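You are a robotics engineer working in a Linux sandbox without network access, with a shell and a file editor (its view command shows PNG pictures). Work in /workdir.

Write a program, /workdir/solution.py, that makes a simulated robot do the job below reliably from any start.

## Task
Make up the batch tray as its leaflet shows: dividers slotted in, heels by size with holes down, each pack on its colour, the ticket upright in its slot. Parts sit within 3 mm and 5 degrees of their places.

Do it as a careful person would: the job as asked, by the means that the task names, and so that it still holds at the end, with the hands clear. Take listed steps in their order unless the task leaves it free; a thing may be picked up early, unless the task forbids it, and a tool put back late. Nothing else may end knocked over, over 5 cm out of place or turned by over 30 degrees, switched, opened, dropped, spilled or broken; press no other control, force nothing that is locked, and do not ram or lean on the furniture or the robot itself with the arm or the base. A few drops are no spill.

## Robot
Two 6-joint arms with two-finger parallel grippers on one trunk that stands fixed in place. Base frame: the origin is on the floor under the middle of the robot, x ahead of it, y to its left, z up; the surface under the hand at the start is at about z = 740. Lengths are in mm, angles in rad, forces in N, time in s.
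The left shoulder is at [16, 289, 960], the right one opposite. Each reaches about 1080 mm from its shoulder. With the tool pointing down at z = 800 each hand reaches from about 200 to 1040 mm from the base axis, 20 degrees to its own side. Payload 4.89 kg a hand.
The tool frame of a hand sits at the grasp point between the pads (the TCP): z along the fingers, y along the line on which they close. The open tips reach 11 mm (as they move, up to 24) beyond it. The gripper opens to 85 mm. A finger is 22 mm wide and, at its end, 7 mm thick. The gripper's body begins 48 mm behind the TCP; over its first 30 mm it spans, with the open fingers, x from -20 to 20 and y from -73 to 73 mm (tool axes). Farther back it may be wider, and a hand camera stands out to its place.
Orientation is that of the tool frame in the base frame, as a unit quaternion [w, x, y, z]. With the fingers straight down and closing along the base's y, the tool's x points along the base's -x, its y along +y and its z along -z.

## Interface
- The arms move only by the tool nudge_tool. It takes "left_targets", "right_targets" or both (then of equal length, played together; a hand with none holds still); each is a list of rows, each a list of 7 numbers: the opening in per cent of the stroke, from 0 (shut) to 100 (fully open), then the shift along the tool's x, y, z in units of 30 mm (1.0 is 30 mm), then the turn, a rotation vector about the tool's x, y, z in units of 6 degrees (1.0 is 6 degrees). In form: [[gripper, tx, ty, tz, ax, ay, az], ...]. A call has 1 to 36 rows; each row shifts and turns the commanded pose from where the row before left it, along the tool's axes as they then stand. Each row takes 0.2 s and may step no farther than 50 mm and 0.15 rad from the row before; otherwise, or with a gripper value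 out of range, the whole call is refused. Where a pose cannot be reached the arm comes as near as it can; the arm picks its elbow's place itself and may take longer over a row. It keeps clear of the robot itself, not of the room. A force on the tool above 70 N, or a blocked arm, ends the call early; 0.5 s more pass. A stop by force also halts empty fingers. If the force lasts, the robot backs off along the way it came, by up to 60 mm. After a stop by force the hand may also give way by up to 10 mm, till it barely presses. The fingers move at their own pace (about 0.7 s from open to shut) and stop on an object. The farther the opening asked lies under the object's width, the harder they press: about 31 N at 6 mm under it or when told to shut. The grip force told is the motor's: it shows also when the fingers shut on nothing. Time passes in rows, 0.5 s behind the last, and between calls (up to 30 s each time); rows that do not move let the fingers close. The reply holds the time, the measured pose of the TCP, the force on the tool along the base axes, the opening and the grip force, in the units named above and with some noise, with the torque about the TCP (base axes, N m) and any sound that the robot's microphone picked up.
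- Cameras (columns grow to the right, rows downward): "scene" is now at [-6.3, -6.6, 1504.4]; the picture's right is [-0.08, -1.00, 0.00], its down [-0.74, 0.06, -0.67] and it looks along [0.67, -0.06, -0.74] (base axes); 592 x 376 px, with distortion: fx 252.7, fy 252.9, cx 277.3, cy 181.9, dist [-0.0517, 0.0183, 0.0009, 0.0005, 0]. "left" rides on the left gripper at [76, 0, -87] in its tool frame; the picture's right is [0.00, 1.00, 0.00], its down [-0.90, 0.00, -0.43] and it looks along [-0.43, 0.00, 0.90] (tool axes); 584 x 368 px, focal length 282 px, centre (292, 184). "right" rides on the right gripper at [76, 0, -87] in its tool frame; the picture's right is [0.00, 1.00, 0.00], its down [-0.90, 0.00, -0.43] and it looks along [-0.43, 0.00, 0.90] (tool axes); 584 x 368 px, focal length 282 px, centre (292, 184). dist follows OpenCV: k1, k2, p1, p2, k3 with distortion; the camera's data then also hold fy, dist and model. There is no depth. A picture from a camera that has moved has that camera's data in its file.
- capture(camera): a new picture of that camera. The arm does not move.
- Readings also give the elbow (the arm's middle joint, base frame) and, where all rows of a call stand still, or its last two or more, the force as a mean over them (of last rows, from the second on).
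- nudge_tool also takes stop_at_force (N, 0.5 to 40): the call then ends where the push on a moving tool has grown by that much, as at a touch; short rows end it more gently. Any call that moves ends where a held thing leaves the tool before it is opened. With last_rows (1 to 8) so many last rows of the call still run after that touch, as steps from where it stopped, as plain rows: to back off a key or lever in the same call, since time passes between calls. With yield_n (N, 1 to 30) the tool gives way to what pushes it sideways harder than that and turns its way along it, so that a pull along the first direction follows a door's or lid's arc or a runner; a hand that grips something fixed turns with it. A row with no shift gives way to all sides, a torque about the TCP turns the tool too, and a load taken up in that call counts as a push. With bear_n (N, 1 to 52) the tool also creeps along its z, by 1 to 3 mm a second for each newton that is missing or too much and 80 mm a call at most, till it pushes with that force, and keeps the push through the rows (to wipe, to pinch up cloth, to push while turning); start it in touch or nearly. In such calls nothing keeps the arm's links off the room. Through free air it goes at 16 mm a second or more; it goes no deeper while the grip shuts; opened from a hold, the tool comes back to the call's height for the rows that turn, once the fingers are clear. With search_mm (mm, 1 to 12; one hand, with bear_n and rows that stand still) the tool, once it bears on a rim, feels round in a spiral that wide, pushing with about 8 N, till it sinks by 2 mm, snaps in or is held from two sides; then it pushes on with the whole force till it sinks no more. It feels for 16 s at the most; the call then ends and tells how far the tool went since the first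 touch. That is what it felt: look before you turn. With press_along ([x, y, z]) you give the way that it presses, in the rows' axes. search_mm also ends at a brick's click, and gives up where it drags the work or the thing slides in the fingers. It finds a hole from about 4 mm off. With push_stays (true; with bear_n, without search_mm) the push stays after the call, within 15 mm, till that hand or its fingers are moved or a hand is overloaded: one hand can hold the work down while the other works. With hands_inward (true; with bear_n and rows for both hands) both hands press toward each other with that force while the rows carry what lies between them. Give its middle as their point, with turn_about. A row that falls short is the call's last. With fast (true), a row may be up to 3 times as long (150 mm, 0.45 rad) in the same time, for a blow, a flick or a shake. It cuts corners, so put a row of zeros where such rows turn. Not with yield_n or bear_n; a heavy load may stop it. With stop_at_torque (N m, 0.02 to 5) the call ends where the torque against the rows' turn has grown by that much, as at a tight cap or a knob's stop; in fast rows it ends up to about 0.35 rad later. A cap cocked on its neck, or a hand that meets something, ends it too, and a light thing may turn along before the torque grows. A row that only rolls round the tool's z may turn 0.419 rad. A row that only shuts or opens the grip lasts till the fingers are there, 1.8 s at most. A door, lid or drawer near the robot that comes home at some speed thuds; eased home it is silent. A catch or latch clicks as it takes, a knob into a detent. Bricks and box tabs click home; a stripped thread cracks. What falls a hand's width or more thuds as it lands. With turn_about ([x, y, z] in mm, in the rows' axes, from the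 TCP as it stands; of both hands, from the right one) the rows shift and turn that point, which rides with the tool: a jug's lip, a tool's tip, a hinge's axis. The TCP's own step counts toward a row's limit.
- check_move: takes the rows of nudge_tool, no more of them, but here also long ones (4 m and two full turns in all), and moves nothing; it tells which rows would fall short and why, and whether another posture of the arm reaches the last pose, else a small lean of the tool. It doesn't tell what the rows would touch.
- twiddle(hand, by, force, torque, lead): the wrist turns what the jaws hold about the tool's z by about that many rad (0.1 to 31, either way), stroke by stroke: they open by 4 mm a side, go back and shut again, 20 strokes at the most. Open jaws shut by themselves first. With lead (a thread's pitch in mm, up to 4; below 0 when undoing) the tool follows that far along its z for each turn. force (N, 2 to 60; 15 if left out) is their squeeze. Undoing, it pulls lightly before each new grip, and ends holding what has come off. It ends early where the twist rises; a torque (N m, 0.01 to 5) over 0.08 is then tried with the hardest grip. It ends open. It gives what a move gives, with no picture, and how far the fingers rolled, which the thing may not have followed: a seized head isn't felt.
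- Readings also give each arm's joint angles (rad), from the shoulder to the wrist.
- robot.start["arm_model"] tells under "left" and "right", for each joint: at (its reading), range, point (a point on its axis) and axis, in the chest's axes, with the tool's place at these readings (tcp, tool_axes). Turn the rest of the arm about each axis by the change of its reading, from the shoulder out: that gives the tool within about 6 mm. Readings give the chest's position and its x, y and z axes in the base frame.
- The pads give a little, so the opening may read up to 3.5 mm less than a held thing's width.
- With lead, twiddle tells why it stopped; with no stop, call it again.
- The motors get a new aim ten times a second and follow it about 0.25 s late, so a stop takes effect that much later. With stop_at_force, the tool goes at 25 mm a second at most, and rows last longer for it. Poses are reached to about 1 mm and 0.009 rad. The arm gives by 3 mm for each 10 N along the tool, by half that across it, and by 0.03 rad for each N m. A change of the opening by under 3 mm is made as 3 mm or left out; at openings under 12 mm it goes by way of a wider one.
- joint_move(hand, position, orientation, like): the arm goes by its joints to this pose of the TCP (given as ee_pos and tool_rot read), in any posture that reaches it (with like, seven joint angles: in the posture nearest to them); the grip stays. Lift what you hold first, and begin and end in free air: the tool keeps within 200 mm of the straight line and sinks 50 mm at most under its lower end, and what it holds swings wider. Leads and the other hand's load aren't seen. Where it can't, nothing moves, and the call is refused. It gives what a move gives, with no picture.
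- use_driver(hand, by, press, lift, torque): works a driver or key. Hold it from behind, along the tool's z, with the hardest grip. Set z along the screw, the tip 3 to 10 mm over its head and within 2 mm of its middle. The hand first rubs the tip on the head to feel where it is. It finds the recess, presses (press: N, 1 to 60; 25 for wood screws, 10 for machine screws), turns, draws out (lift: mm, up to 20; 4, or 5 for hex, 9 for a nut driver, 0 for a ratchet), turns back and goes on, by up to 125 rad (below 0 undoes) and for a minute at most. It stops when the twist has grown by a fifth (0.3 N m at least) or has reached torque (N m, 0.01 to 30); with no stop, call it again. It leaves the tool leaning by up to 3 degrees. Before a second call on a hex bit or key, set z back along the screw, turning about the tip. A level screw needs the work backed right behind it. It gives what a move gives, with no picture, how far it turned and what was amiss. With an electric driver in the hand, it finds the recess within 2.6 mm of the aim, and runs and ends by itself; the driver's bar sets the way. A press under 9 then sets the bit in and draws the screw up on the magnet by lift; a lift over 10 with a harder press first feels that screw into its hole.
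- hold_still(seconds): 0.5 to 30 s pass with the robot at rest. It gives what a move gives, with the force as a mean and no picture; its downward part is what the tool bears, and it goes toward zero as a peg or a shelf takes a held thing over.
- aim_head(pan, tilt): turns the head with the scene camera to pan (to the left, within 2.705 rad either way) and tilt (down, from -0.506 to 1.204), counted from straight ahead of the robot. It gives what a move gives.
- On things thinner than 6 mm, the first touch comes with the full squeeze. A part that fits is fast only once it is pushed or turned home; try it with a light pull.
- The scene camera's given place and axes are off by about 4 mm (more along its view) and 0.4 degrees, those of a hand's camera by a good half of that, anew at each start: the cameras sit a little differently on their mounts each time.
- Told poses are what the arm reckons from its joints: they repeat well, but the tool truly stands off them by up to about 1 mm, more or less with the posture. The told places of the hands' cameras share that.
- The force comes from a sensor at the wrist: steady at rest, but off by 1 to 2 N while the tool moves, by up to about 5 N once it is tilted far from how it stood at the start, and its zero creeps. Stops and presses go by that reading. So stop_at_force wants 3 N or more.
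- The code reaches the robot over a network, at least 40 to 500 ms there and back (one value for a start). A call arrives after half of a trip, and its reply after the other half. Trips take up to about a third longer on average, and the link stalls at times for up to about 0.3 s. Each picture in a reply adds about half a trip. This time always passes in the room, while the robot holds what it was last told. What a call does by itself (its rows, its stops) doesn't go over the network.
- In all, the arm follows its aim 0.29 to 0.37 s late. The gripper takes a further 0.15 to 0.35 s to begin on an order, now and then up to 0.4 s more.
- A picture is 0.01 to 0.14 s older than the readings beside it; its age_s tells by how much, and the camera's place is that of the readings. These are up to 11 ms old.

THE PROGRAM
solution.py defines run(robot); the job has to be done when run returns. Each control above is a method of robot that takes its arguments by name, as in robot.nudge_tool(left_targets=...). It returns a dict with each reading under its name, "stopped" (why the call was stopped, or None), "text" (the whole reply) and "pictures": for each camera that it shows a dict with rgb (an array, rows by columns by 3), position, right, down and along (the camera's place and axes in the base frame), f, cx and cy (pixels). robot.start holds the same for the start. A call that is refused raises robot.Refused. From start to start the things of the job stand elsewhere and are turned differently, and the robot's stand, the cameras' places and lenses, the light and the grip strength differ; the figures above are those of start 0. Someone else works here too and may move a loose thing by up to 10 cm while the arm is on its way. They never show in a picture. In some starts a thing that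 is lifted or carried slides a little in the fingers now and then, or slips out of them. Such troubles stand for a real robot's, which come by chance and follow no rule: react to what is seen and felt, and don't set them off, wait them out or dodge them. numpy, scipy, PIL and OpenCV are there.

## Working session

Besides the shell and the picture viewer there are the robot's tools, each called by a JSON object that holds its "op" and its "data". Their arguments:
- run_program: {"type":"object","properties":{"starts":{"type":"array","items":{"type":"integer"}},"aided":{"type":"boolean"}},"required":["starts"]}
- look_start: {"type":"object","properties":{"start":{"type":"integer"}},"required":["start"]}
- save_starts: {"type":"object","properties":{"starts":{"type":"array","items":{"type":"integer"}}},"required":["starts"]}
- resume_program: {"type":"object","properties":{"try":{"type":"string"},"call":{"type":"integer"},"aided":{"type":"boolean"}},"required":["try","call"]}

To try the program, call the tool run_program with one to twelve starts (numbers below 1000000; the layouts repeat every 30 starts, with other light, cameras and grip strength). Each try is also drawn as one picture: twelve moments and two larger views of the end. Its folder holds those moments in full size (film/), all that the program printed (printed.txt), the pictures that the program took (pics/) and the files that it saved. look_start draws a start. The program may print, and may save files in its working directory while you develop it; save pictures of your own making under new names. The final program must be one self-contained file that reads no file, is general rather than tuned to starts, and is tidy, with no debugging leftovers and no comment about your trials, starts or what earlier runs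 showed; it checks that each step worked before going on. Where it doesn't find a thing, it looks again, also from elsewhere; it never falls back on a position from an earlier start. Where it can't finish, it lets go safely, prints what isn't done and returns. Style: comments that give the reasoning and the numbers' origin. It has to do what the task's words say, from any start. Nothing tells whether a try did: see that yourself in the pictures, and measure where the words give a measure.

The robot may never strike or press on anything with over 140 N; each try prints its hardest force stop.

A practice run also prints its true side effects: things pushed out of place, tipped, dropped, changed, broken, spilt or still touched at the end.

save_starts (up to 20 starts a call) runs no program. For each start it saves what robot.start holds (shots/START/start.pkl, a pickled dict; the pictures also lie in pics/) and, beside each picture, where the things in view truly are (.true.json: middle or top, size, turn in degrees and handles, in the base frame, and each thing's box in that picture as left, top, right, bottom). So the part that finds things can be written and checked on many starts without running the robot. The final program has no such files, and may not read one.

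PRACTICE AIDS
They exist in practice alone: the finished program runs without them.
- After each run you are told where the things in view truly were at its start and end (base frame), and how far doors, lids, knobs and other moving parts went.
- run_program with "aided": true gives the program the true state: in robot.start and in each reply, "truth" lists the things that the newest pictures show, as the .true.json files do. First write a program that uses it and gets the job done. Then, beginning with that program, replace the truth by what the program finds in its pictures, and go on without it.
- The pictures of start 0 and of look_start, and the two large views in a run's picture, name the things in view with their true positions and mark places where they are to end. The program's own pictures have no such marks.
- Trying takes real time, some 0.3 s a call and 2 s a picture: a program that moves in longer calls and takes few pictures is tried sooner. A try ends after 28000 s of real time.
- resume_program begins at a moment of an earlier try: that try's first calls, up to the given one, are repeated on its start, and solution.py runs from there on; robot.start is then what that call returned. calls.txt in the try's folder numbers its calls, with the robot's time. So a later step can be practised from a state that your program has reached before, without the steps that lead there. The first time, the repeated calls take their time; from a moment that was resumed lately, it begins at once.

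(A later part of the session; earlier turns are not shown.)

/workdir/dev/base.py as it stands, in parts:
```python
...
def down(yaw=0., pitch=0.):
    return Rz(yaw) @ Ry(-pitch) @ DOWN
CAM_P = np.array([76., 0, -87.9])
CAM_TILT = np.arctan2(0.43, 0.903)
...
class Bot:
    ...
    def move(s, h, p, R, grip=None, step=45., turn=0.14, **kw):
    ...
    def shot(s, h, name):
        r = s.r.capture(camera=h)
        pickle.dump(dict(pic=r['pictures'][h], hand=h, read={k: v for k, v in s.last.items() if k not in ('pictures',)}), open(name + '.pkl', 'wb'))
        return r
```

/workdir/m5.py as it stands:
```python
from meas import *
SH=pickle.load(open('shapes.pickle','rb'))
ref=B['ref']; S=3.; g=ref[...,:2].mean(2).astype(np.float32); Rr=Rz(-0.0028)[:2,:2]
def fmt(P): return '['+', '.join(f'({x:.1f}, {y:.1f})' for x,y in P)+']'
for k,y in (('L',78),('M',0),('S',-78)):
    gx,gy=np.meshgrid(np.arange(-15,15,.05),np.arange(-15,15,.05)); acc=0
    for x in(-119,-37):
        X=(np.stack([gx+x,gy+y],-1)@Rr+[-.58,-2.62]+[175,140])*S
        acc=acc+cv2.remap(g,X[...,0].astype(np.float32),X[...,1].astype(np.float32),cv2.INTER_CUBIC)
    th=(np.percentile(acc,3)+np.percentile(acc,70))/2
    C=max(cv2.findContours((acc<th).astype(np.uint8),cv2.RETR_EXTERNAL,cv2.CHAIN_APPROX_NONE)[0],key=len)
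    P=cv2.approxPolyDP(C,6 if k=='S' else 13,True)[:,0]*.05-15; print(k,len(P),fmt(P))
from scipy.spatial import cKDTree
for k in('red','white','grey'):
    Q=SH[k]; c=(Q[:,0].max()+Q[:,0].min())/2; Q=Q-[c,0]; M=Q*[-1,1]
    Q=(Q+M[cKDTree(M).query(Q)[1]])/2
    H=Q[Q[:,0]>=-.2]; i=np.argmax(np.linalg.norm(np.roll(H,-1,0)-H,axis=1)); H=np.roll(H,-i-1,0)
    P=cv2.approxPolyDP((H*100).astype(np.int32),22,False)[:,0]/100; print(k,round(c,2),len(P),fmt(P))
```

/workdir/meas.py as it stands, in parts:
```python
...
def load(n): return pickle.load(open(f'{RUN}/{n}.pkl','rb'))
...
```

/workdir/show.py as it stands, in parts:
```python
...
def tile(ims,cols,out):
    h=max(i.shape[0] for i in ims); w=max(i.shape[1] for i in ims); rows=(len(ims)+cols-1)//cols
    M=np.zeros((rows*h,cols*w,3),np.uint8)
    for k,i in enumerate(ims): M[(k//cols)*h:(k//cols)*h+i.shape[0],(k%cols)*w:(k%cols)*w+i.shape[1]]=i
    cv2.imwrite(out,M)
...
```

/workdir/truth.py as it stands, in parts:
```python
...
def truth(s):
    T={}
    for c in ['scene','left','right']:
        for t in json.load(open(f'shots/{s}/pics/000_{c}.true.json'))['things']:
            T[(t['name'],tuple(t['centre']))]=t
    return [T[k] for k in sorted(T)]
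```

```bash
cd /workdir && ls && cat dev/base.py && cat dev/e4.py && cat truth.py && cat show.py
```

```text
ba.py
dev
heel_print.pickle
m2.py
m3.py
m4.py
m5.py
meas.py
montage.py
pics
runs
shapes.pickle
shots
show.py
solution.py
start0
truth.py
v
import numpy as np, cv2, pickle, time
from scipy.spatial.transform import Rotation as Rot
np.set_printoptions(suppress=True, precision=2, linewidth=200)
def quat_R(q):
    return Rot.from_quat([q[1], q[2], q[3], q[0]]).as_matrix()
def rv(v): return Rot.from_rotvec(v).as_matrix()
def Rz(a):
    c, s = np.cos(a), np.sin(a)
    return np.array([[c, -s, 0], [s, c, 0], [0, 0, 1.]])
def Ry(a):
    c, s = np.cos(a), np.sin(a)
    return np.array([[c, 0, s], [0, 1, 0], [-s, 0, c]])
def wrap(a): return (a + np.pi) % (2 * np.pi) - np.pi
DOWN = np.diag([-1., 1, -1])
def down(yaw=0., pitch=0.):
    return Rz(yaw) @ Ry(-pitch) @ DOWN
CAM_P = np.array([76., 0, -87.9])
CAM_TILT = np.arctan2(0.43, 0.903)
def posture(h, p, R):
    side = 1 if h == 'left' else -1
    z = R[:, 2]; W = p - 242 * z; d = W - [60, 420 * side, 960]
    rho = np.hypot(d[0], d[1]); phi = np.arctan2(d[1], d[0]) + side * np.arcsin(134 / rho)
    e = np.array([np.cos(phi), np.sin(phi), 0]); n = np.array([-e[1], e[0], 0])
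    u = np.cross(z, n); u /= np.linalg.norm(u)
    w1 = d - 100 * u
    reach = np.hypot(w1 @ e, w1[2])
    roll = np.arctan2(np.cross(u, -R[:, 0]) @ -z, -u @ R[:, 0])
    return reach, roll, phi
def split(R):
    z = R[:, 2]; ax = np.cross([0, 0, -1.], z); s = np.linalg.norm(ax)
    t = ax / s * np.arctan2(s, -z[2]) if s > 1e-9 else np.zeros(3)
    Q = rv(-t) @ R @ DOWN
    return t, np.arctan2(Q[1, 0], Q[0, 0])
class Bot:
    def __init__(s, robot):
        s.r = robot; s.last = robot.start
        s.grip = {'left': 100., 'right': 100.}
        s.cmd = {h: s.pose(h) for h in s.grip}
    def pose(s, h):
        return np.array(s.last[h + '_ee_pos'], float), quat_R(s.last[h + '_tool_rot'])
    def rows(s, h, way, grip=None, step=45., turn=0.14):
        p, R = s.cmd[h]; g = s.grip[h] if grip is None else grip
        rows = []
        for p1, R1 in way:
            p1 = np.array(p1, float); p0 = p
            (t0, y0), (t1, y1) = split(R), split(R1)
            _, r0, f0 = posture(h, p, R); _, r1, f1 = posture(h, p1, R1)
            want = r1 - r0 + f1 - f0; dy = want + wrap(y1 - y0 - want)
            n = max(1, int(np.ceil(max(np.linalg.norm(p1 - p) / step, (abs(dy) + np.linalg.norm(t1 - t0)) / turn))))
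            for i in range(1, n + 1):
                q = p0 + (p1 - p0) * i / n; Q = rv(t0 + (t1 - t0) * i / n) @ Rz(y0 + dy * i / n) @ DOWN
                rows.append([float(g)] + list(R.T @ (q - p) / 30) + list(np.degrees(Rot.from_matrix(R.T @ Q).as_rotvec()) / 6))
                p, R = q, Q
        s.grip[h] = g; s.cmd[h] = (p, R)
        return [[float(v) for v in r] for r in rows]
    def move(s, h, p, R, grip=None, step=45., turn=0.14, **kw):
        rows = s.rows(h, [(p, R)], grip, step, turn)
        for i in range(0, len(rows), 36):
            s.last = s.r.nudge_tool(**{h + '_targets': rows[i:i + 36]}, **kw)
            if s.last['stopped']:
                print('STOPPED', s.last['stopped']); s.cmd[h] = s.pose(h); break
        q, Q = s.pose(h)
        print(h, 'to', np.round(p, 1), 'err', np.round(q - p, 2), np.round(np.degrees(Rot.from_matrix(Q @ R.T).as_rotvec()), 2), 't', s.last['clock'], 'post', np.array(posture(h, q, Q)), s.last[h + '_joint angles'], s.last[h + '_ft_force'])
        if np.linalg.norm(q - p) > 3: s.cmd[h] = s.pose(h)
        return s.last
    def look(s, h, target, dist, yaw, pitch, name=None, up=8):
        "camera at dist from target, the target a little above the picture's middle"
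        R = down(np.radians(yaw), np.radians(pitch) - CAM_TILT)
        a = np.radians(pitch - up); v = Rz(np.radians(yaw)) @ np.array([np.sin(a), 0, -np.cos(a)])
        s.move(h, np.array(target, float) - dist * v - R @ CAM_P, R)
        if name: return s.shot(h, name)
    def shot(s, h, name):
        r = s.r.capture(camera=h)
        pickle.dump(dict(pic=r['pictures'][h], hand=h, read={k: v for k, v in s.last.items() if k not in ('pictures',)}), open(name + '.pkl', 'wb'))
        return r
def both(b, tg):
    rows = {h: b.rows(h, [t]) for h, t in tg.items()}
    n = max(map(len, rows.values()))
    for h, r in rows.items(): r += [[r[-1][0], 0, 0, 0, 0, 0, 0]] * (n - len(r))
    b.last = b.r.nudge_tool(**{h + '_targets': r for h, r in rows.items()})
def campose(c, yaw, pitch):
    R = down(np.radians(yaw), np.radians(pitch) - CAM_TILT)
    return np.array(c, float) - R @ CAM_P, R
def run(robot):
    b = Bot(robot)
    for k, (x, pitch) in enumerate([(740, 27), (560, 12)]):
        both(b, {h: campose([x, y, 1170], 0, pitch) for h, y in (('left', 290), ('right', -290))})
        for h in ('left', 'right'): b.shot(h, f'survey_{h}_{k}')
    T = b.last['truth']; g = lambda n: [t for t in T if n in t['name']]
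    c = np.array(g('tray')[0]['centre']); c[2] = 746
    for h, o, sg in (('right', 'left', 1), ('left', 'right', -1)):
        b.move(o, [450, 520 * sg, 1100], down())
        for k, (yaw, pitch) in enumerate([(80 * sg, 30), (0, 35), (-80 * sg, 15)]):
            b.look(h, c, 270, yaw, pitch, f'cal_{h}_{k}', up=10)
import json
def truth(s):
    T={}
    for c in ['scene','left','right']:
        for t in json.load(open(f'shots/{s}/pics/000_{c}.true.json'))['things']:
            T[(t['name'],tuple(t['centre']))]=t
    return [T[k] for k in sorted(T)]
import sys,pickle,cv2,numpy as np,os
def tile(ims,cols,out):
    h=max(i.shape[0] for i in ims); w=max(i.shape[1] for i in ims); rows=(len(ims)+cols-1)//cols
    M=np.zeros((rows*h,cols*w,3),np.uint8)
    for k,i in enumerate(ims): M[(k//cols)*h:(k//cols)*h+i.shape[0],(k%cols)*w:(k%cols)*w+i.shape[1]]=i
    cv2.imwrite(out,M)
if __name__=='__main__':
    out,cols,sc,crop=sys.argv[1],int(sys.argv[2]),float(sys.argv[3]),sys.argv[4]
    ims=[]
    for f in sys.argv[5:]:
        im=pickle.load(open(f,'rb'))['pic']['rgb'][...,::-1] if f.endswith('pkl') else cv2.imread(f)
        if crop!='-':
            x0,y0,x1,y1=map(int,crop.split(',')); im=im[y0:y1,x0:x1]
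        im=cv2.resize(im,None,fx=sc,fy=sc,interpolation=cv2.INTER_CUBIC if sc>=1 else cv2.INTER_AREA)
        cv2.putText(im,os.path.basename(f)[:-4],(3,12),0,0.45,(0,255,0),1)
        ims.append(im)
    tile(ims,cols,out)
```

```bash
cd /workdir && python3 m5.py; cat shots/0/pics/000_scene.true.json | head -c 5000; ls runs; ls runs/007_start11 runs/007_start11/*
```

```text
L 7 [(8.7, -11.2), (-7.8, -11.1), (-7.6, 11.5), (-3.6, 10.9), (-3.4, -7.3), (8.3, -7.8), (9.1, -8.8)]
M 13 [(-9.7, -9.1), (-9.6, 9.7), (-4.5, 9.2), (-0.2, -4.0), (4.3, 9.4), (9.5, 9.4), (9.2, -9.2), (6.4, -8.7), (6.0, 4.7), (1.2, -8.8), (-0.8, -9.3), (-6.3, 4.9), (-6.8, -8.9)]
S 42 [(-6.3, -10.2), (-9.0, -7.8), (-9.8, -5.9), (-9.6, -5.3), (-6.0, -4.8), (-4.8, -6.5), (-3.3, -7.6), (0.9, -8.1), (3.9, -7.3), (5.0, -5.9), (5.2, -4.6), (4.5, -3.1), (2.9, -2.1), (-4.2, -0.3), (-7.5, 1.5), (-8.6, 3.2), (-8.9, 4.7), (-8.8, 6.9), (-8.2, 8.5), (-5.5, 10.7), (-1.9, 11.6), (3.7, 11.3), (6.4, 10.2), (8.3, 7.7), (8.2, 6.3), (4.9, 5.9), (2.6, 8.2), (-1.2, 8.7), (-3.8, 7.8), (-4.6, 6.8), (-4.8, 5.4), (-4.2, 4.2), (-2.9, 3.2), (4.4, 1.4), (7.7, -0.3), (8.6, -1.4), (9.3, -3.4), (9.4, -5.6), (8.6, -7.9), (6.0, -10.2), (2.9, -11.2), (-2.8, -11.2)]
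red 0.45 21 [(-0.2, 24.2), (7.8, 23.8), (19.9, 21.8), (30.2, 18.7), (39.0, 15.2), (54.9, 6.8), (67.0, -1.1), (70.4, -4.0), (71.2, -5.4), (71.5, -7.1), (70.9, -10.8), (68.8, -14.8), (67.1, -16.4), (62.9, -19.0), (59.6, -22.5), (57.4, -23.3), (51.7, -22.4), (30.4, -16.6), (19.8, -14.1), (6.2, -12.2), (0.0, -12.1)]
white 0.15 21 [(-0.2, 24.5), (9.5, 24.1), (19.9, 22.1), (29.6, 18.8), (37.3, 15.5), (45.6, 11.1), (55.3, 5.0), (63.2, -0.8), (67.2, -4.3), (67.7, -5.7), (66.9, -10.9), (64.4, -15.7), (63.2, -16.8), (58.1, -19.6), (55.5, -23.3), (53.8, -24.3), (49.2, -23.9), (27.9, -17.6), (18.3, -15.1), (7.0, -13.1), (0.0, -13.0)]
grey 0.12 21 [(0.0, 24.1), (9.7, 23.5), (18.1, 21.7), (27.5, 18.6), (34.9, 15.1), (43.6, 10.1), (51.6, 4.5), (59.0, -1.4), (62.3, -4.8), (62.8, -6.4), (61.9, -11.3), (59.3, -15.8), (57.8, -17.0), (53.1, -19.4), (50.1, -23.2), (48.3, -24.0), (45.0, -23.7), (29.0, -18.6), (16.4, -15.1), (5.1, -13.1), (-0.2, -13.0)]
{"time_s": 0.0, "things": [{"name": "wooden batch tray", "centre": [651.0, -49.0, 754.0], "size": [336.0, 264.0, 28.0], "yaw": -91.0, "tilt": 0, "foot_top_z": [740.0, 768.0], "box": [229, 158, 324, 217]}, {"name": "small bare heel", "centre": [510.0, -474.0, 748.0], "size": [46.0, 39.0, 16.0], "yaw": -98.0, "tilt": 0, "foot_top_z": [740.0, 756.0], "box": [386, 203, 401, 214]}, {"name": "small bare heel", "centre": [734.0, 363.0, 748.0], "size": [46.0, 39.0, 16.0], "yaw": 123.0, "tilt": 0, "foot_top_z": [740.0, 756.0], "box": [167, 171, 180, 181]}, {"name": "banded pack of grey covers", "centre": [558.0, -315.0, 751.0], "size": [128.0, 50.0, 22.0], "yaw": -101.0, "tilt": 0, "foot_top_z": [740.0, 762.0], "box": [331, 193, 366, 209]}, {"name": "medium bare heel", "centre": [517.0, 378.0, 749.0], "size": [53.0, 45.0, 19.0], "yaw": 51.0, "tilt": 0,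 "foot_top_z": [740.0, 759.0], "box": [148, 214, 166, 230]}, {"name": "medium bare heel", "centre": [597.0, -457.0, 749.0], "size": [53.0, 45.0, 19.0], "yaw": 116.0, "tilt": 0, "foot_top_z": [740.0, 759.0], "box": [374, 184, 389, 196]}, {"name": "banded pack of white covers", "centre": [850.0, -297.0, 751.0], "size": [136.0, 50.0, 22.0], "yaw": -16.0, "tilt": 0, "foot_top_z": [740.0, 762.0], "box": [321, 138, 333, 161]}, {"name": "large bare heel", "centre": [702.0, -458.0, 751.0], "size": [60.0, 51.0, 22.0], "yaw": 8.0, "tilt": 0, "foot_top_z": [740.0, 762.0], "box": [365, 164, 381, 178]}, {"name": "large bare heel", "centre": [601.0, 346.0, 751.0], "size": [60.0, 51.0, 22.0], "yaw": 88.0, "tilt": 0, "foot_top_z": [740.0, 762.0], "box": [162, 195, 180, 208]}, {"name": "banded pack of red covers", "centre": [707.0, -313.0, 751.0], "size": [146.0, 49.0, 22.0], "yaw": -106.0, "tilt": 0, "foot_top_z": [740.0, 762.0], "box": [320, 165, 356, 180]}, {"name": "long divider", "centre": [690.0, 260.0, 757.0], "size": [319.0, 4.0, 22.0], "yaw": -12.0, "tilt": 0, "foot_top_z": [746.0, 768.0], "box": [179, 153, 210, 216]}, {"name": "short divider", "centre": [678.0, 201.0, 757.0], "size": [233.0, 4.0, 22.0], "yaw": -12.0, "tilt": 0, "foot_top_z": [746.0, 768.0], "box": [200, 161, 221, 208]}, {"name": "long divider", "centre": [684.0, 230.0, 757.0], "size": [319.0, 4.0, 22.0], "yaw": -12.0, "tilt": 0, "foot_top_z": [746.0, 768.0], "box": [188, 154, 217, 217]}, {"name": "short divider", "centre": [671.0, 172.0, 757.0], "size": [233.0, 4.0, 22.0], "yaw": -12.0, "tilt": 0, "foot_top_z": [746.0, 768.0], "box": [208, 161, 228, 209]}, {"name": "yellow batch ticket", "centre": [825.0, 22.0, 775.0], "size": [66.0, 2.0, 55.0], "yaw": -95.0, "tilt": 0, "foot_top_z": [748.0, 803.0], "box": [247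, 147, 264, 157]}, {"name": "divider rack", "centre": [681.0, 216.0, 747.0], "size": [110.0, 214.0, 15.0], "yaw": -102.0, "tilt": 0, "foot_top_z": [740.0, 755.0], "box": [188, 163, 228, 209]}]}002_start1
004_start0
005_start11
006_start0
007_start11
007_start17
007_start19
007_start22
007_start24
007_start9
runs/007_start11/cal_left_0.pkl
runs/007_start11/cal_left_1.pkl
runs/007_start11/cal_left_2.pkl
runs/007_start11/cal_right_0.pkl
runs/007_start11/cal_right_1.pkl
runs/007_start11/cal_right_2.pkl
runs/007_start11/calls.txt
runs/007_start11/film.png
runs/007_start11/printed.txt
runs/007_start11/solution.py
runs/007_start11/survey_left_0.pkl
runs/007_start11/survey_left_1.pkl
runs/007_start11/survey_right_0.pkl
runs/007_start11/survey_right_1.pkl

runs/007_start11:
cal_left_0.pkl
cal_left_1.pkl
cal_left_2.pkl
cal_right_0.pkl
cal_right_1.pkl
cal_right_2.pkl
calls.txt
film
film.png
pics
printed.txt
solution.py
survey_left_0.pkl
survey_left_1.pkl
survey_right_0.pkl
survey_right_1.pkl

runs/007_start11/film:
00_0s.png
01_6s.png
02_6s.png
03_13s.png
04_13s.png
05_20s.png
06_20s.png
07_28s.png
08_28s.png
09_35s.png
10_35s.png
11_36s.png

runs/007_start11/pics:
000_left.json
000_left.png
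000_right.json
000_right.png
000_scene.json
000_scene.png
002_left.json
002_left.png
003_right.json
003_right.png
006_left.json
006_left.png
007_right.json
007_right.png
011_right.json
011_right.png
013_right.json
013_right.png
016_right.json
016_right.png
020_left.json
020_left.png
022_left.json
022_left.png
025_left.json
025_left.png
```

View /workdir/start0/pics/000_scene.png

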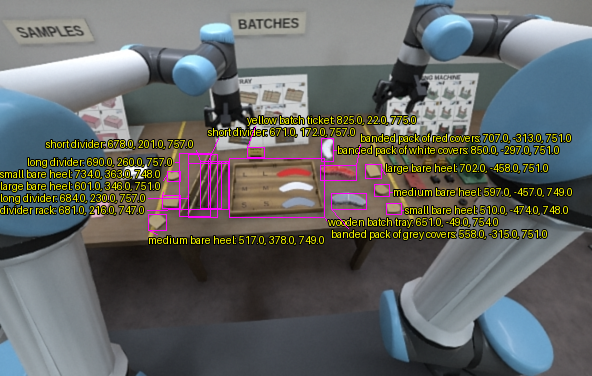

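```bash
cd /workdir && python3 show.py v/a.png 2 1.3 - runs/007_start19/survey_left_0.pkl runs/007_start19/survey_right_0.pkl runs/007_start19/survey_left_1.pkl runs/007_start19/survey_right_1.pkl && python3 show.py v/b.png 2 1.3 - runs/007_start11/survey_left_0.pkl runs/007_start11/survey_right_0.pkl runs/007_start11/survey_left_1.pkl runs/007_start11/survey_right_1.pkl
```

```text
(no output)
```

View /workdir/v/a.png

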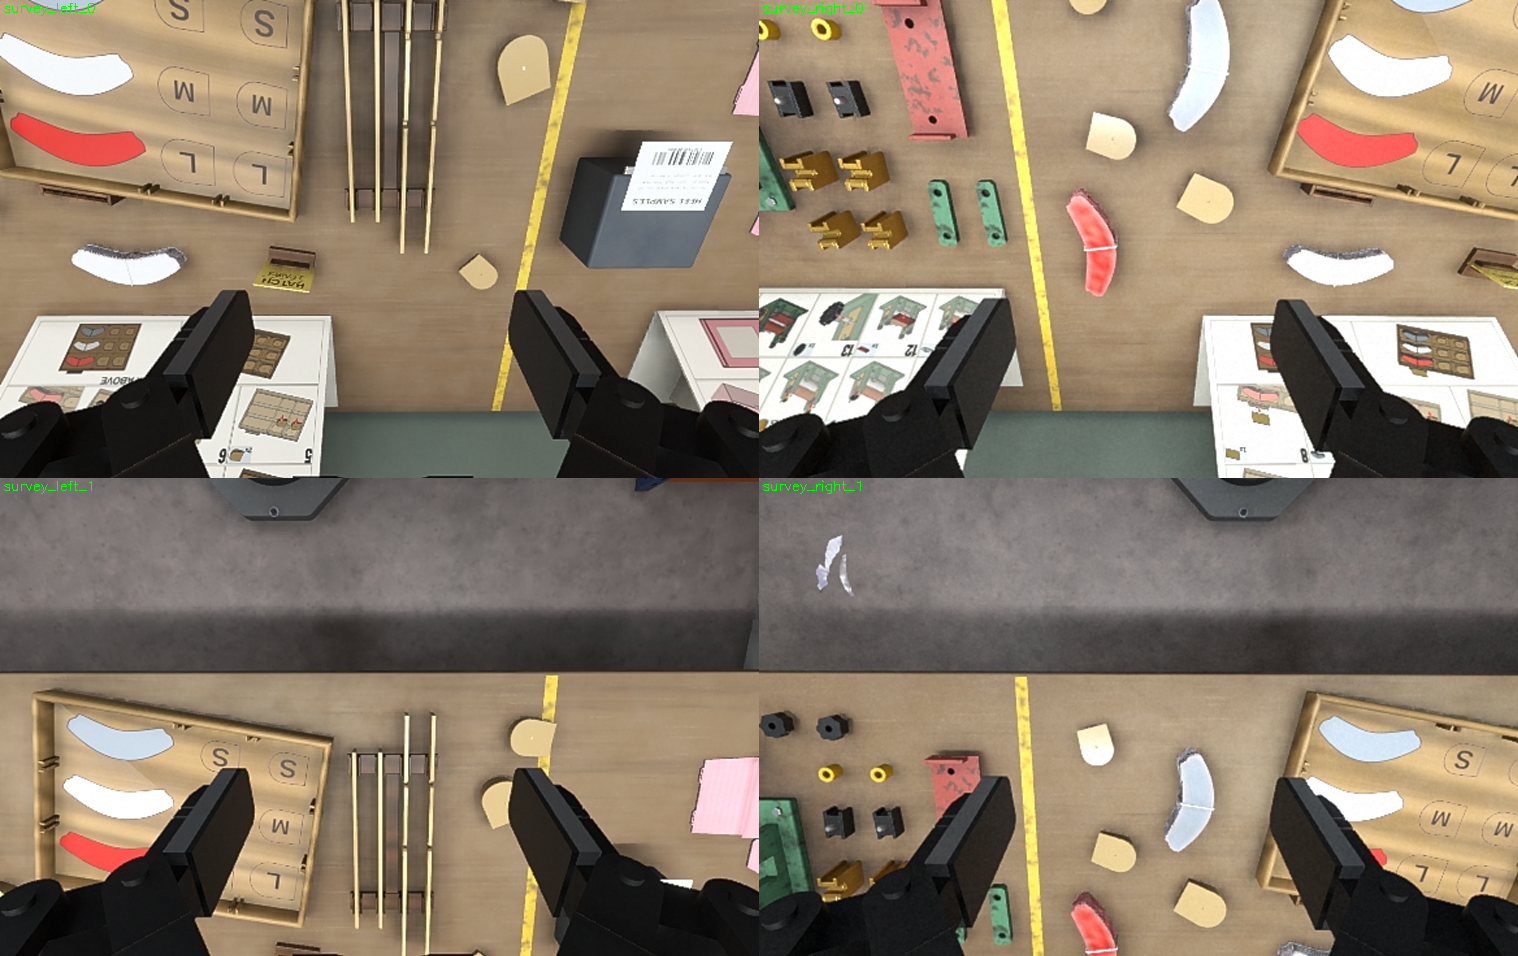

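View /workdir/v/b.png

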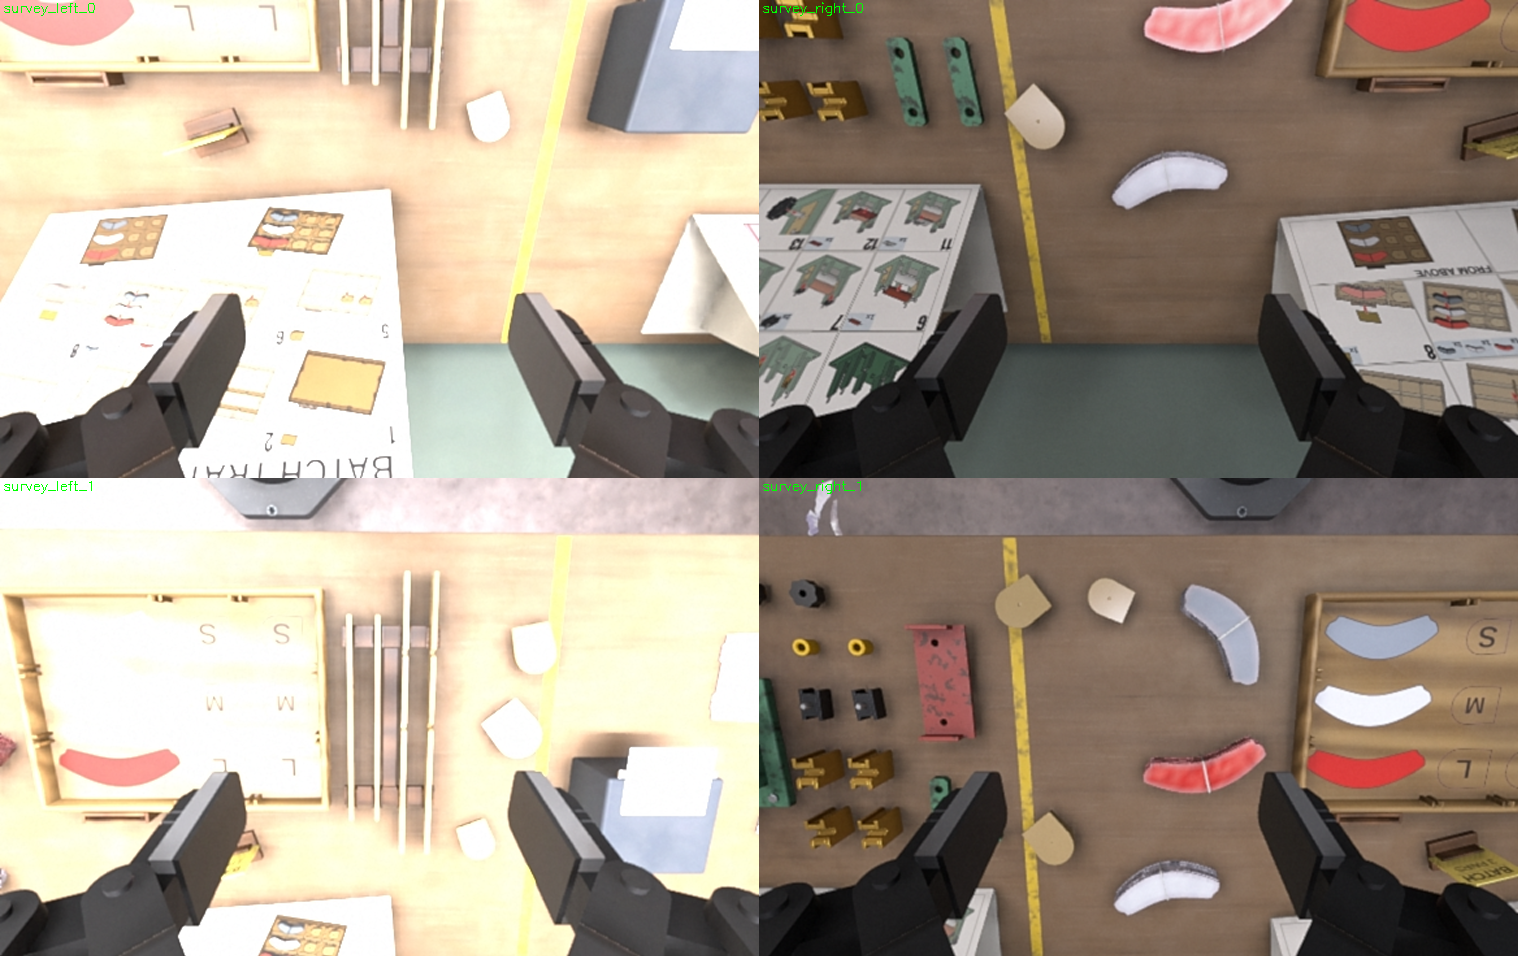

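```bash
cd /workdir && cat ba.py | head -70; python3 - <<'E'
import pickle,numpy as np,cv2
from scipy.optimize import least_squares
from truth import truth
S=pickle.load(open('shapes.pickle','rb'))
print({k:np.shape(v) for k,v in S.items()})
sz={}
for s in range(30):
    for t in truth(s): sz.setdefault(t['name'],set()).add(tuple(t['size']))
for k,v in sz.items(): print(k,v if len(v)<4 else len(v))
for s in range(30):
    d=pickle.load(open(f'shots/{s}/start.pkl','rb'))
    print(s,[ (int(np.median(d['pictures'][c]['rgb'])),round(float((d['pictures'][c]['rgb'][...,0]>250).mean()),2)) for c in ('left','right','scene')],end='; ')
E
```

```text
import sys,glob; sys.path.insert(0,'dev')
from base import *
from scipy.optimize import least_squares
from scipy.sparse import lil_matrix
run=sys.argv[1]
V=[pickle.load(open(f,'rb')) for f in sorted(glob.glob(run+'/tray_*.pkl'))]
tr=[t for t in V[0]['read']['truth'] if 'tray' in t['name']][0]
TR=Rz(np.radians(tr['yaw'])); TP=np.array(tr['centre'][:2]+[0.])+TR@[0,-4,0]
def told(v):
    p=v['pic']; M=np.stack([p['right'],p['down'],p['along']],1); U,_,Vt=np.linalg.svd(M); return np.array(p['position']),U@Vt
def cam(v,d,e=np.zeros(6)):
    c,R=told(v); return c+R@d[:3]+e[:3], rv(e[3:])@R@rv(d[3:])
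def proj(c,R,X):
    q=(X-c)@R; return q[...,:2]/q[...,2:]*282.5+[291.5,183.5]
S=3.; gx,gy=np.meshgrid(np.arange(-175,175,1/S),np.arange(-140,150,1/S))
mask=np.ones((368,584),np.uint8); mask[226:,:205]=0; mask[226:,385:]=0; mask[335:]=0
def rect(v,c,R,z):
    X=np.stack([gx,gy,np.full_like(gx,z)],-1)@TR.T+TP
    uv=proj(c,R,X).astype(np.float32)
    m=cv2.remap(mask,uv[...,0],uv[...,1],cv2.INTER_NEAREST)
    # hidden by walls?
    cl=TR.T@(c-TP); t=24/(cl[2]-z); hx=gx+(cl[0]-gx)*t; hy=gy+(cl[1]-gy)*t
    m=m*((abs(hx)<153)&(abs(hy)<112))
    return cv2.remap(v['pic']['rgb'].astype(np.float32),uv[...,0],uv[...,1],cv2.INTER_CUBIC),m
D={'left':np.zeros(6),'right':np.zeros(6)}; E=np.zeros((len(V),6)); z=744.
ref,m=rect(V[1],*cam(V[1],D['left']),z)
for it in range(4):
    g=cv2.GaussianBlur(ref.mean(2),(0,0),1.5)
    P=cv2.goodFeaturesToTrack(g,120,0.01,22,mask=cv2.erode(m.astype(np.uint8),np.ones((41,41))),blockSize=25)[:,0].astype(int)
    obs=[]; W=22; SR=24 if it==0 else 5
    for i,v in enumerate(V):
        c,R=cam(v,D[v['hand']],E[i]); im,mm=rect(v,c,R,z); gg=cv2.GaussianBlur(im.mean(2),(0,0),1.5)
        for j,(x,y) in enumerate(P):
            if min(x,y,gg.shape[1]-x,gg.shape[0]-y)<W+SR+2 or not mm[y-W-5:y+W+6,x-W-5:x+W+6].all(): continue
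            r=cv2.matchTemplate(gg[y-W-SR:y+W+SR+1,x-W-SR:x+W+SR+1],g[y-W:y+W+1,x-W:x+W+1],cv2.TM_CCOEFF_NORMED)
            b,a=np.unravel_index(r.argmax(),r.shape)
            if r.max()<0.8 or min(a,b)==0 or max(a,b)==2*SR: continue
            n=r[b-1:b+2,a-1:a+2]; H=np.array([[n[1,0]-2*n[1,1]+n[1,2],(n[0,0]+n[2,2]-n[0,2]-n[2,0])/4],[0,n[0,1]-2*n[1,1]+n[2,1]]]); H[1,0]=H[0,1]
            d=-np.linalg.solve(H,[(n[1,2]-n[1,0])/2,(n[2,1]-n[0,1])/2])
            if abs(d).max()>1.2: continue
            q=np.array([-175+(x+a-SR+d[0])/S,-140+(y+b-SR+d[1])/S,z])
            obs.append((i,j,*proj(c,R,TR@q+TP)))
    obs=np.array(obs); vi=obs[:,0].astype(int); pj=obs[:,1].astype(int)
    X0=np.stack([-175+P[:,0]/S,-140+P[:,1]/S],1)
    sc=np.array([1,1,1,.003,.003,.003])
    def res(x):
        d={'left':x[:6]*sc,'right':x[6:12]*sc}; zz=x[12]; e=x[13:13+6*len(V)].reshape(-1,6)*sc; X=x[13+6*len(V):].reshape(-1,2)
        Xw=np.c_[X,np.full(len(X),zz)]@TR.T+TP; r=np.zeros((len(obs),2))
        for i,v in enumerate(V):
            k=vi==i; r[k]=proj(*cam(v,d[v['hand']],e[i]),Xw[pj[k]])-obs[k,2:]
        return np.r_[r.ravel()/0.15,(e/[.5,.5,.5,.001,.001,.001]).ravel(),x[:12]/5,(X-X0).ravel()/50]
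    x=np.r_[D['left']/sc,D['right']/sc,z,(E/sc).ravel(),X0.ravel()]
    for k in range(5):
        r=res(x); J=np.stack([(res(x+1e-4*np.eye(len(x))[n])-r)/1e-4 for n in range(len(x))],1) if k in(0,2) else J
        w=np.ones(len(r)); w[:2*len(obs)]=1/(1+(r[:2*len(obs)]/3)**2) if k>0 else 1
        x=x-np.linalg.solve(J.T@(J*w[:,None]),J.T@(w*r))
    r=res(x)[:2*len(obs)]*.15
    D={'left':x[:6]*sc,'right':x[6:12]*sc}; z=x[12]; E=x[13:13+6*len(V)].reshape(-1,6)*sc
    print(len(obs),'med',np.median(abs(r)),'z',z,{k:(d[:3],np.degrees(d[3:])) for k,d in D.items()})
    acc=0; ws=1e-6
    for i,v in enumerate(V):
        c,R=cam(v,D[v['hand']],E[i]); im,mm=rect(v,c,R,z); w=cv2.GaussianBlur(cv2.erode(mm.astype(np.float32),np.ones((9,9))),(0,0),2)*mm/(c[2]-z)**4*1e9
        acc=acc+im*w[...,None]; ws=ws+w
    ref=(acc/ws[...,None]).astype(np.float32); m=ws>.05
for i,v in enumerate(V): print(v['hand'],E[i,:3],np.degrees(E[i,3:]))
pickle.dump(dict(D=D,E=E,z=z,ref=ref,TR=TR,TP=TP),open(run+'/ba.pickle','wb'))
cv2.imwrite('v/a.png',ref[...,::-1].clip(0,255).astype(np.uint8))
{'red': (887, 2), 'white': (859, 2), 'grey': (793, 2), 'L': (180, 2), 'M': (180, 2), 'S': (180, 2)}
banded pack of grey covers {(128.0, 50.0, 22.0)}
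banded pack of red covers {(146.0, 49.0, 22.0)}
banded pack of white covers {(136.0, 50.0, 22.0)}
divider rack {(110.0, 214.0, 15.0)}
large bare heel {(60.0, 51.0, 22.0)}
long divider {(319.0, 4.0, 22.0)}
medium bare heel {(53.0, 45.0, 19.0)}
short divider {(233.0, 4.0, 22.0)}
small bare heel {(46.0, 39.0, 16.0)}
wooden batch tray {(336.0, 264.0, 28.0)}
yellow batch ticket {(66.0, 2.0, 55.0)}
feed plate {(128.0, 57.0, 18.0)}
0 [(85, 0.0), (88, 0.0), (100, 0.0)]; 1 [(123, 0.01), (79, 0.0), (115, 0.08)]; 2 [(83, 0.0), (110, 0.0), (112, 0.0)]; 3 [(106, 0.03), (97, 0.01), (96, 0.0)]; 4 [(112, 0.03), (98, 0.0), (105, 0.0)]; 5 [(102, 0.01), (89, 0.0), (95, 0.0)]; 6 [(117, 0.0), (128, 0.03), (139, 0.05)]; 7 [(112, 0.01), (110, 0.03), (102, 0.0)]; 8 [(116, 0.04), (103, 0.01), (120, 0.02)]; 9 [(125, 0.07), (115, 0.02), (124, 0.04)]; 10 [(96, 0.0), (107, 0.02), (113, 0.01)]; 11 [(228, 0.65), (105, 0.01), (98, 0.0)]; 12 [(104, 0.02), (128, 0.04), (95, 0.0)]; 13 [(109, 0.0), (133, 0.04), (98, 0.0)]; 14 [(132, 0.06), (132, 0.01), (127, 0.0)]; 15 [(121, 0.05), (113, 0.01), (91, 0.0)]; 16 [(92, 0.0), (112, 0.01), (97, 0.0)]; 17 [(115, 0.01), (111, 0.0), (93, 0.0)]; 18 [(104, 0.03), (110, 0.03), (111, 0.02)]; 19 [(130, 0.06), (112, 0.01), (104, 0.05)]; 20 [(93, 0.0), (98, 0.0), (95, 0.01)]; 21 [(103, 0.02), (91, 0.01), (92, 0.0)]; 22 [(109, 0.03), (97, 0.0), (101, 0.0)]; 23 [(106, 0.0), (103, 0.04), (87, 0.0)]; 24 [(93, 0.01), (93, 0.01), (90, 0.0)]; 25 [(98, 0.0), (103, 0.0), (105, 0.01)]; 26 [(93, 0.01), (99, 0.01), (97, 0.0)]; 27 [(111, 0.01), (113, 0.02), (97, 0.0)]; 28 [(117, 0.02), (119, 0.01), (116, 0.01)]; 29 [(99, 0.01), (105, 0.01), (96, 0.0)]; 
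```

```bash
cd /workdir && python3 - <<'E'
import pickle,cv2,numpy as np
from show import tile
ims=[]
for g in (100,80,60,40,20,5):
    r,c=pickle.load(open(f'runs/005_start11/grip{g}.pkl','rb'))
    h=list(c['pictures'])[0]; im=c['pictures'][h]['rgb'][...,::-1].copy()
    im=(255*(im/255.)**0.5).astype(np.uint8)
    cv2.putText(im,f"{h} {r[h+'_gripper_width']}",(3,12),0,0.5,(0,255,0),1); ims.append(im)
tile(ims,3,'v/a.png'); print(c['pictures'][h].keys(), r.keys())
E
```

```text
dict_keys(['position', 'right', 'down', 'along', 'f', 'cx', 'cy', 'age_s', 'rgb']) dict_keys(['stopped', 'text', 'clock', 'left_ee_pos', 'left_tool_rot', 'left_ft_force', 'left_mean force', 'left_ft_torque', 'left_gripper_width', 'left_finger_force', 'left_joint angles', 'left_elbow', 'right_ee_pos', 'right_tool_rot', 'right_ft_force', 'right_mean force', 'right_ft_torque', 'right_gripper_width', 'right_finger_force', 'right_joint angles', 'right_elbow', "left joints allow a turn about the tool's z of", 'chest position', 'chest axes', 'head pan, tilt', 'pictures'])
```

View /workdir/v/a.png

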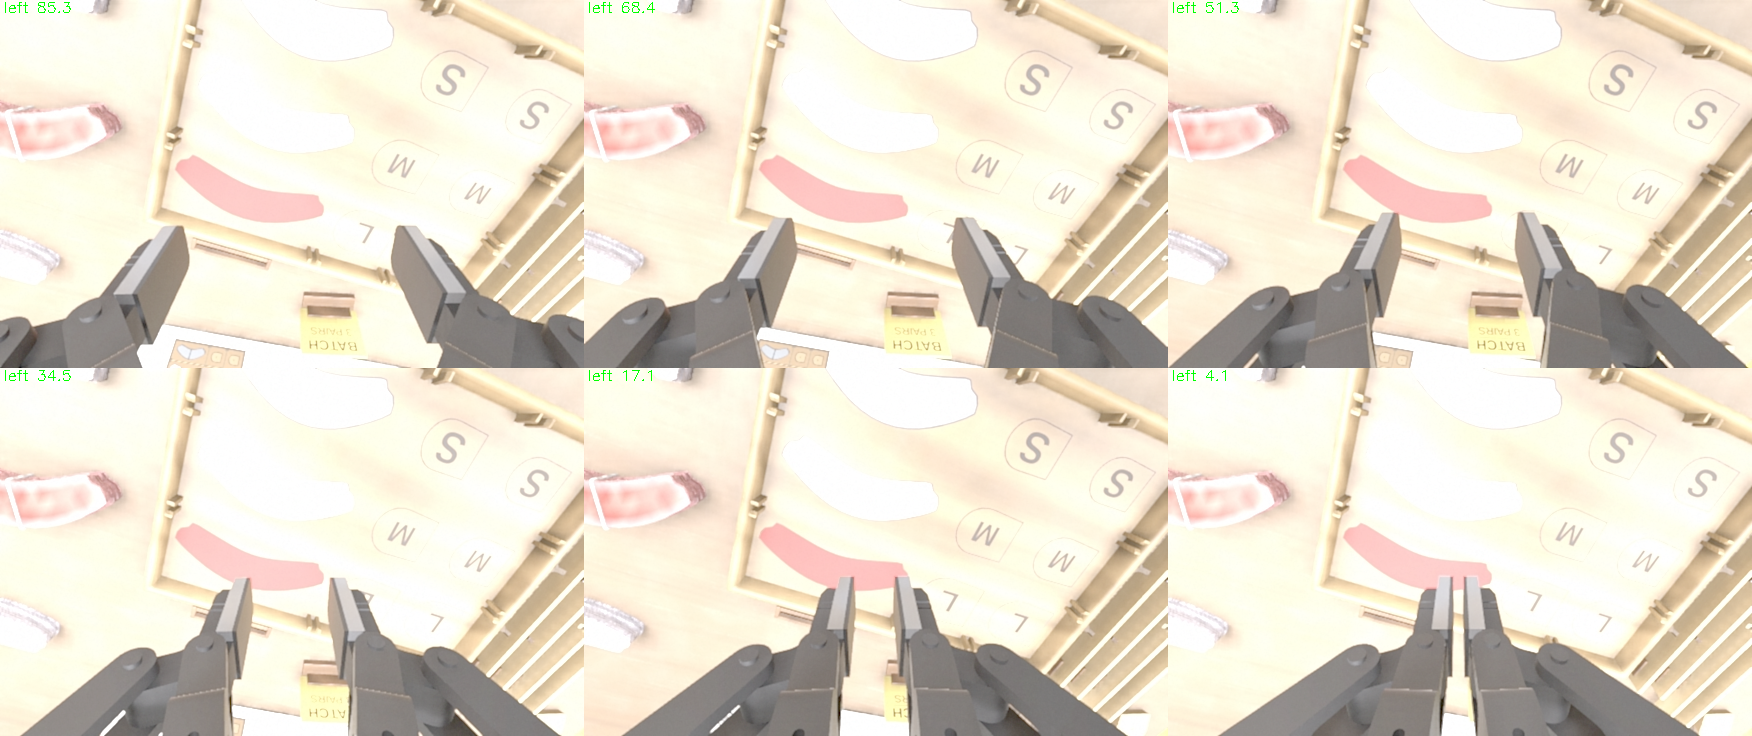

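```bash
cd /workdir && cat > dev/e5.py <<'E'
def run(robot):
    b = Bot(robot)
    b.move('right', [450, -520, 1100], down())
    P=np.array([560,0,1000.])
    for k,(yaw,g) in enumerate([(90,65),(90,20),(90,100),(0,65)]):
        b.move('left', P, down(np.radians(yaw)), grip=g)
        b.last=robot.hold_still(seconds=1)
        R = down(np.radians(90), np.radians(85) - CAM_TILT)
        c = P+[0,-230,25]
        if k==0: b.move('right', c+[0,-100,60] - R @ CAM_P, R)
        b.move('right', c - R @ CAM_P, R)
        b.shot('right', f'side_{k}')
E
cat dev/base.py dev/e5.py > solution.py
```

```text
(no output)
```

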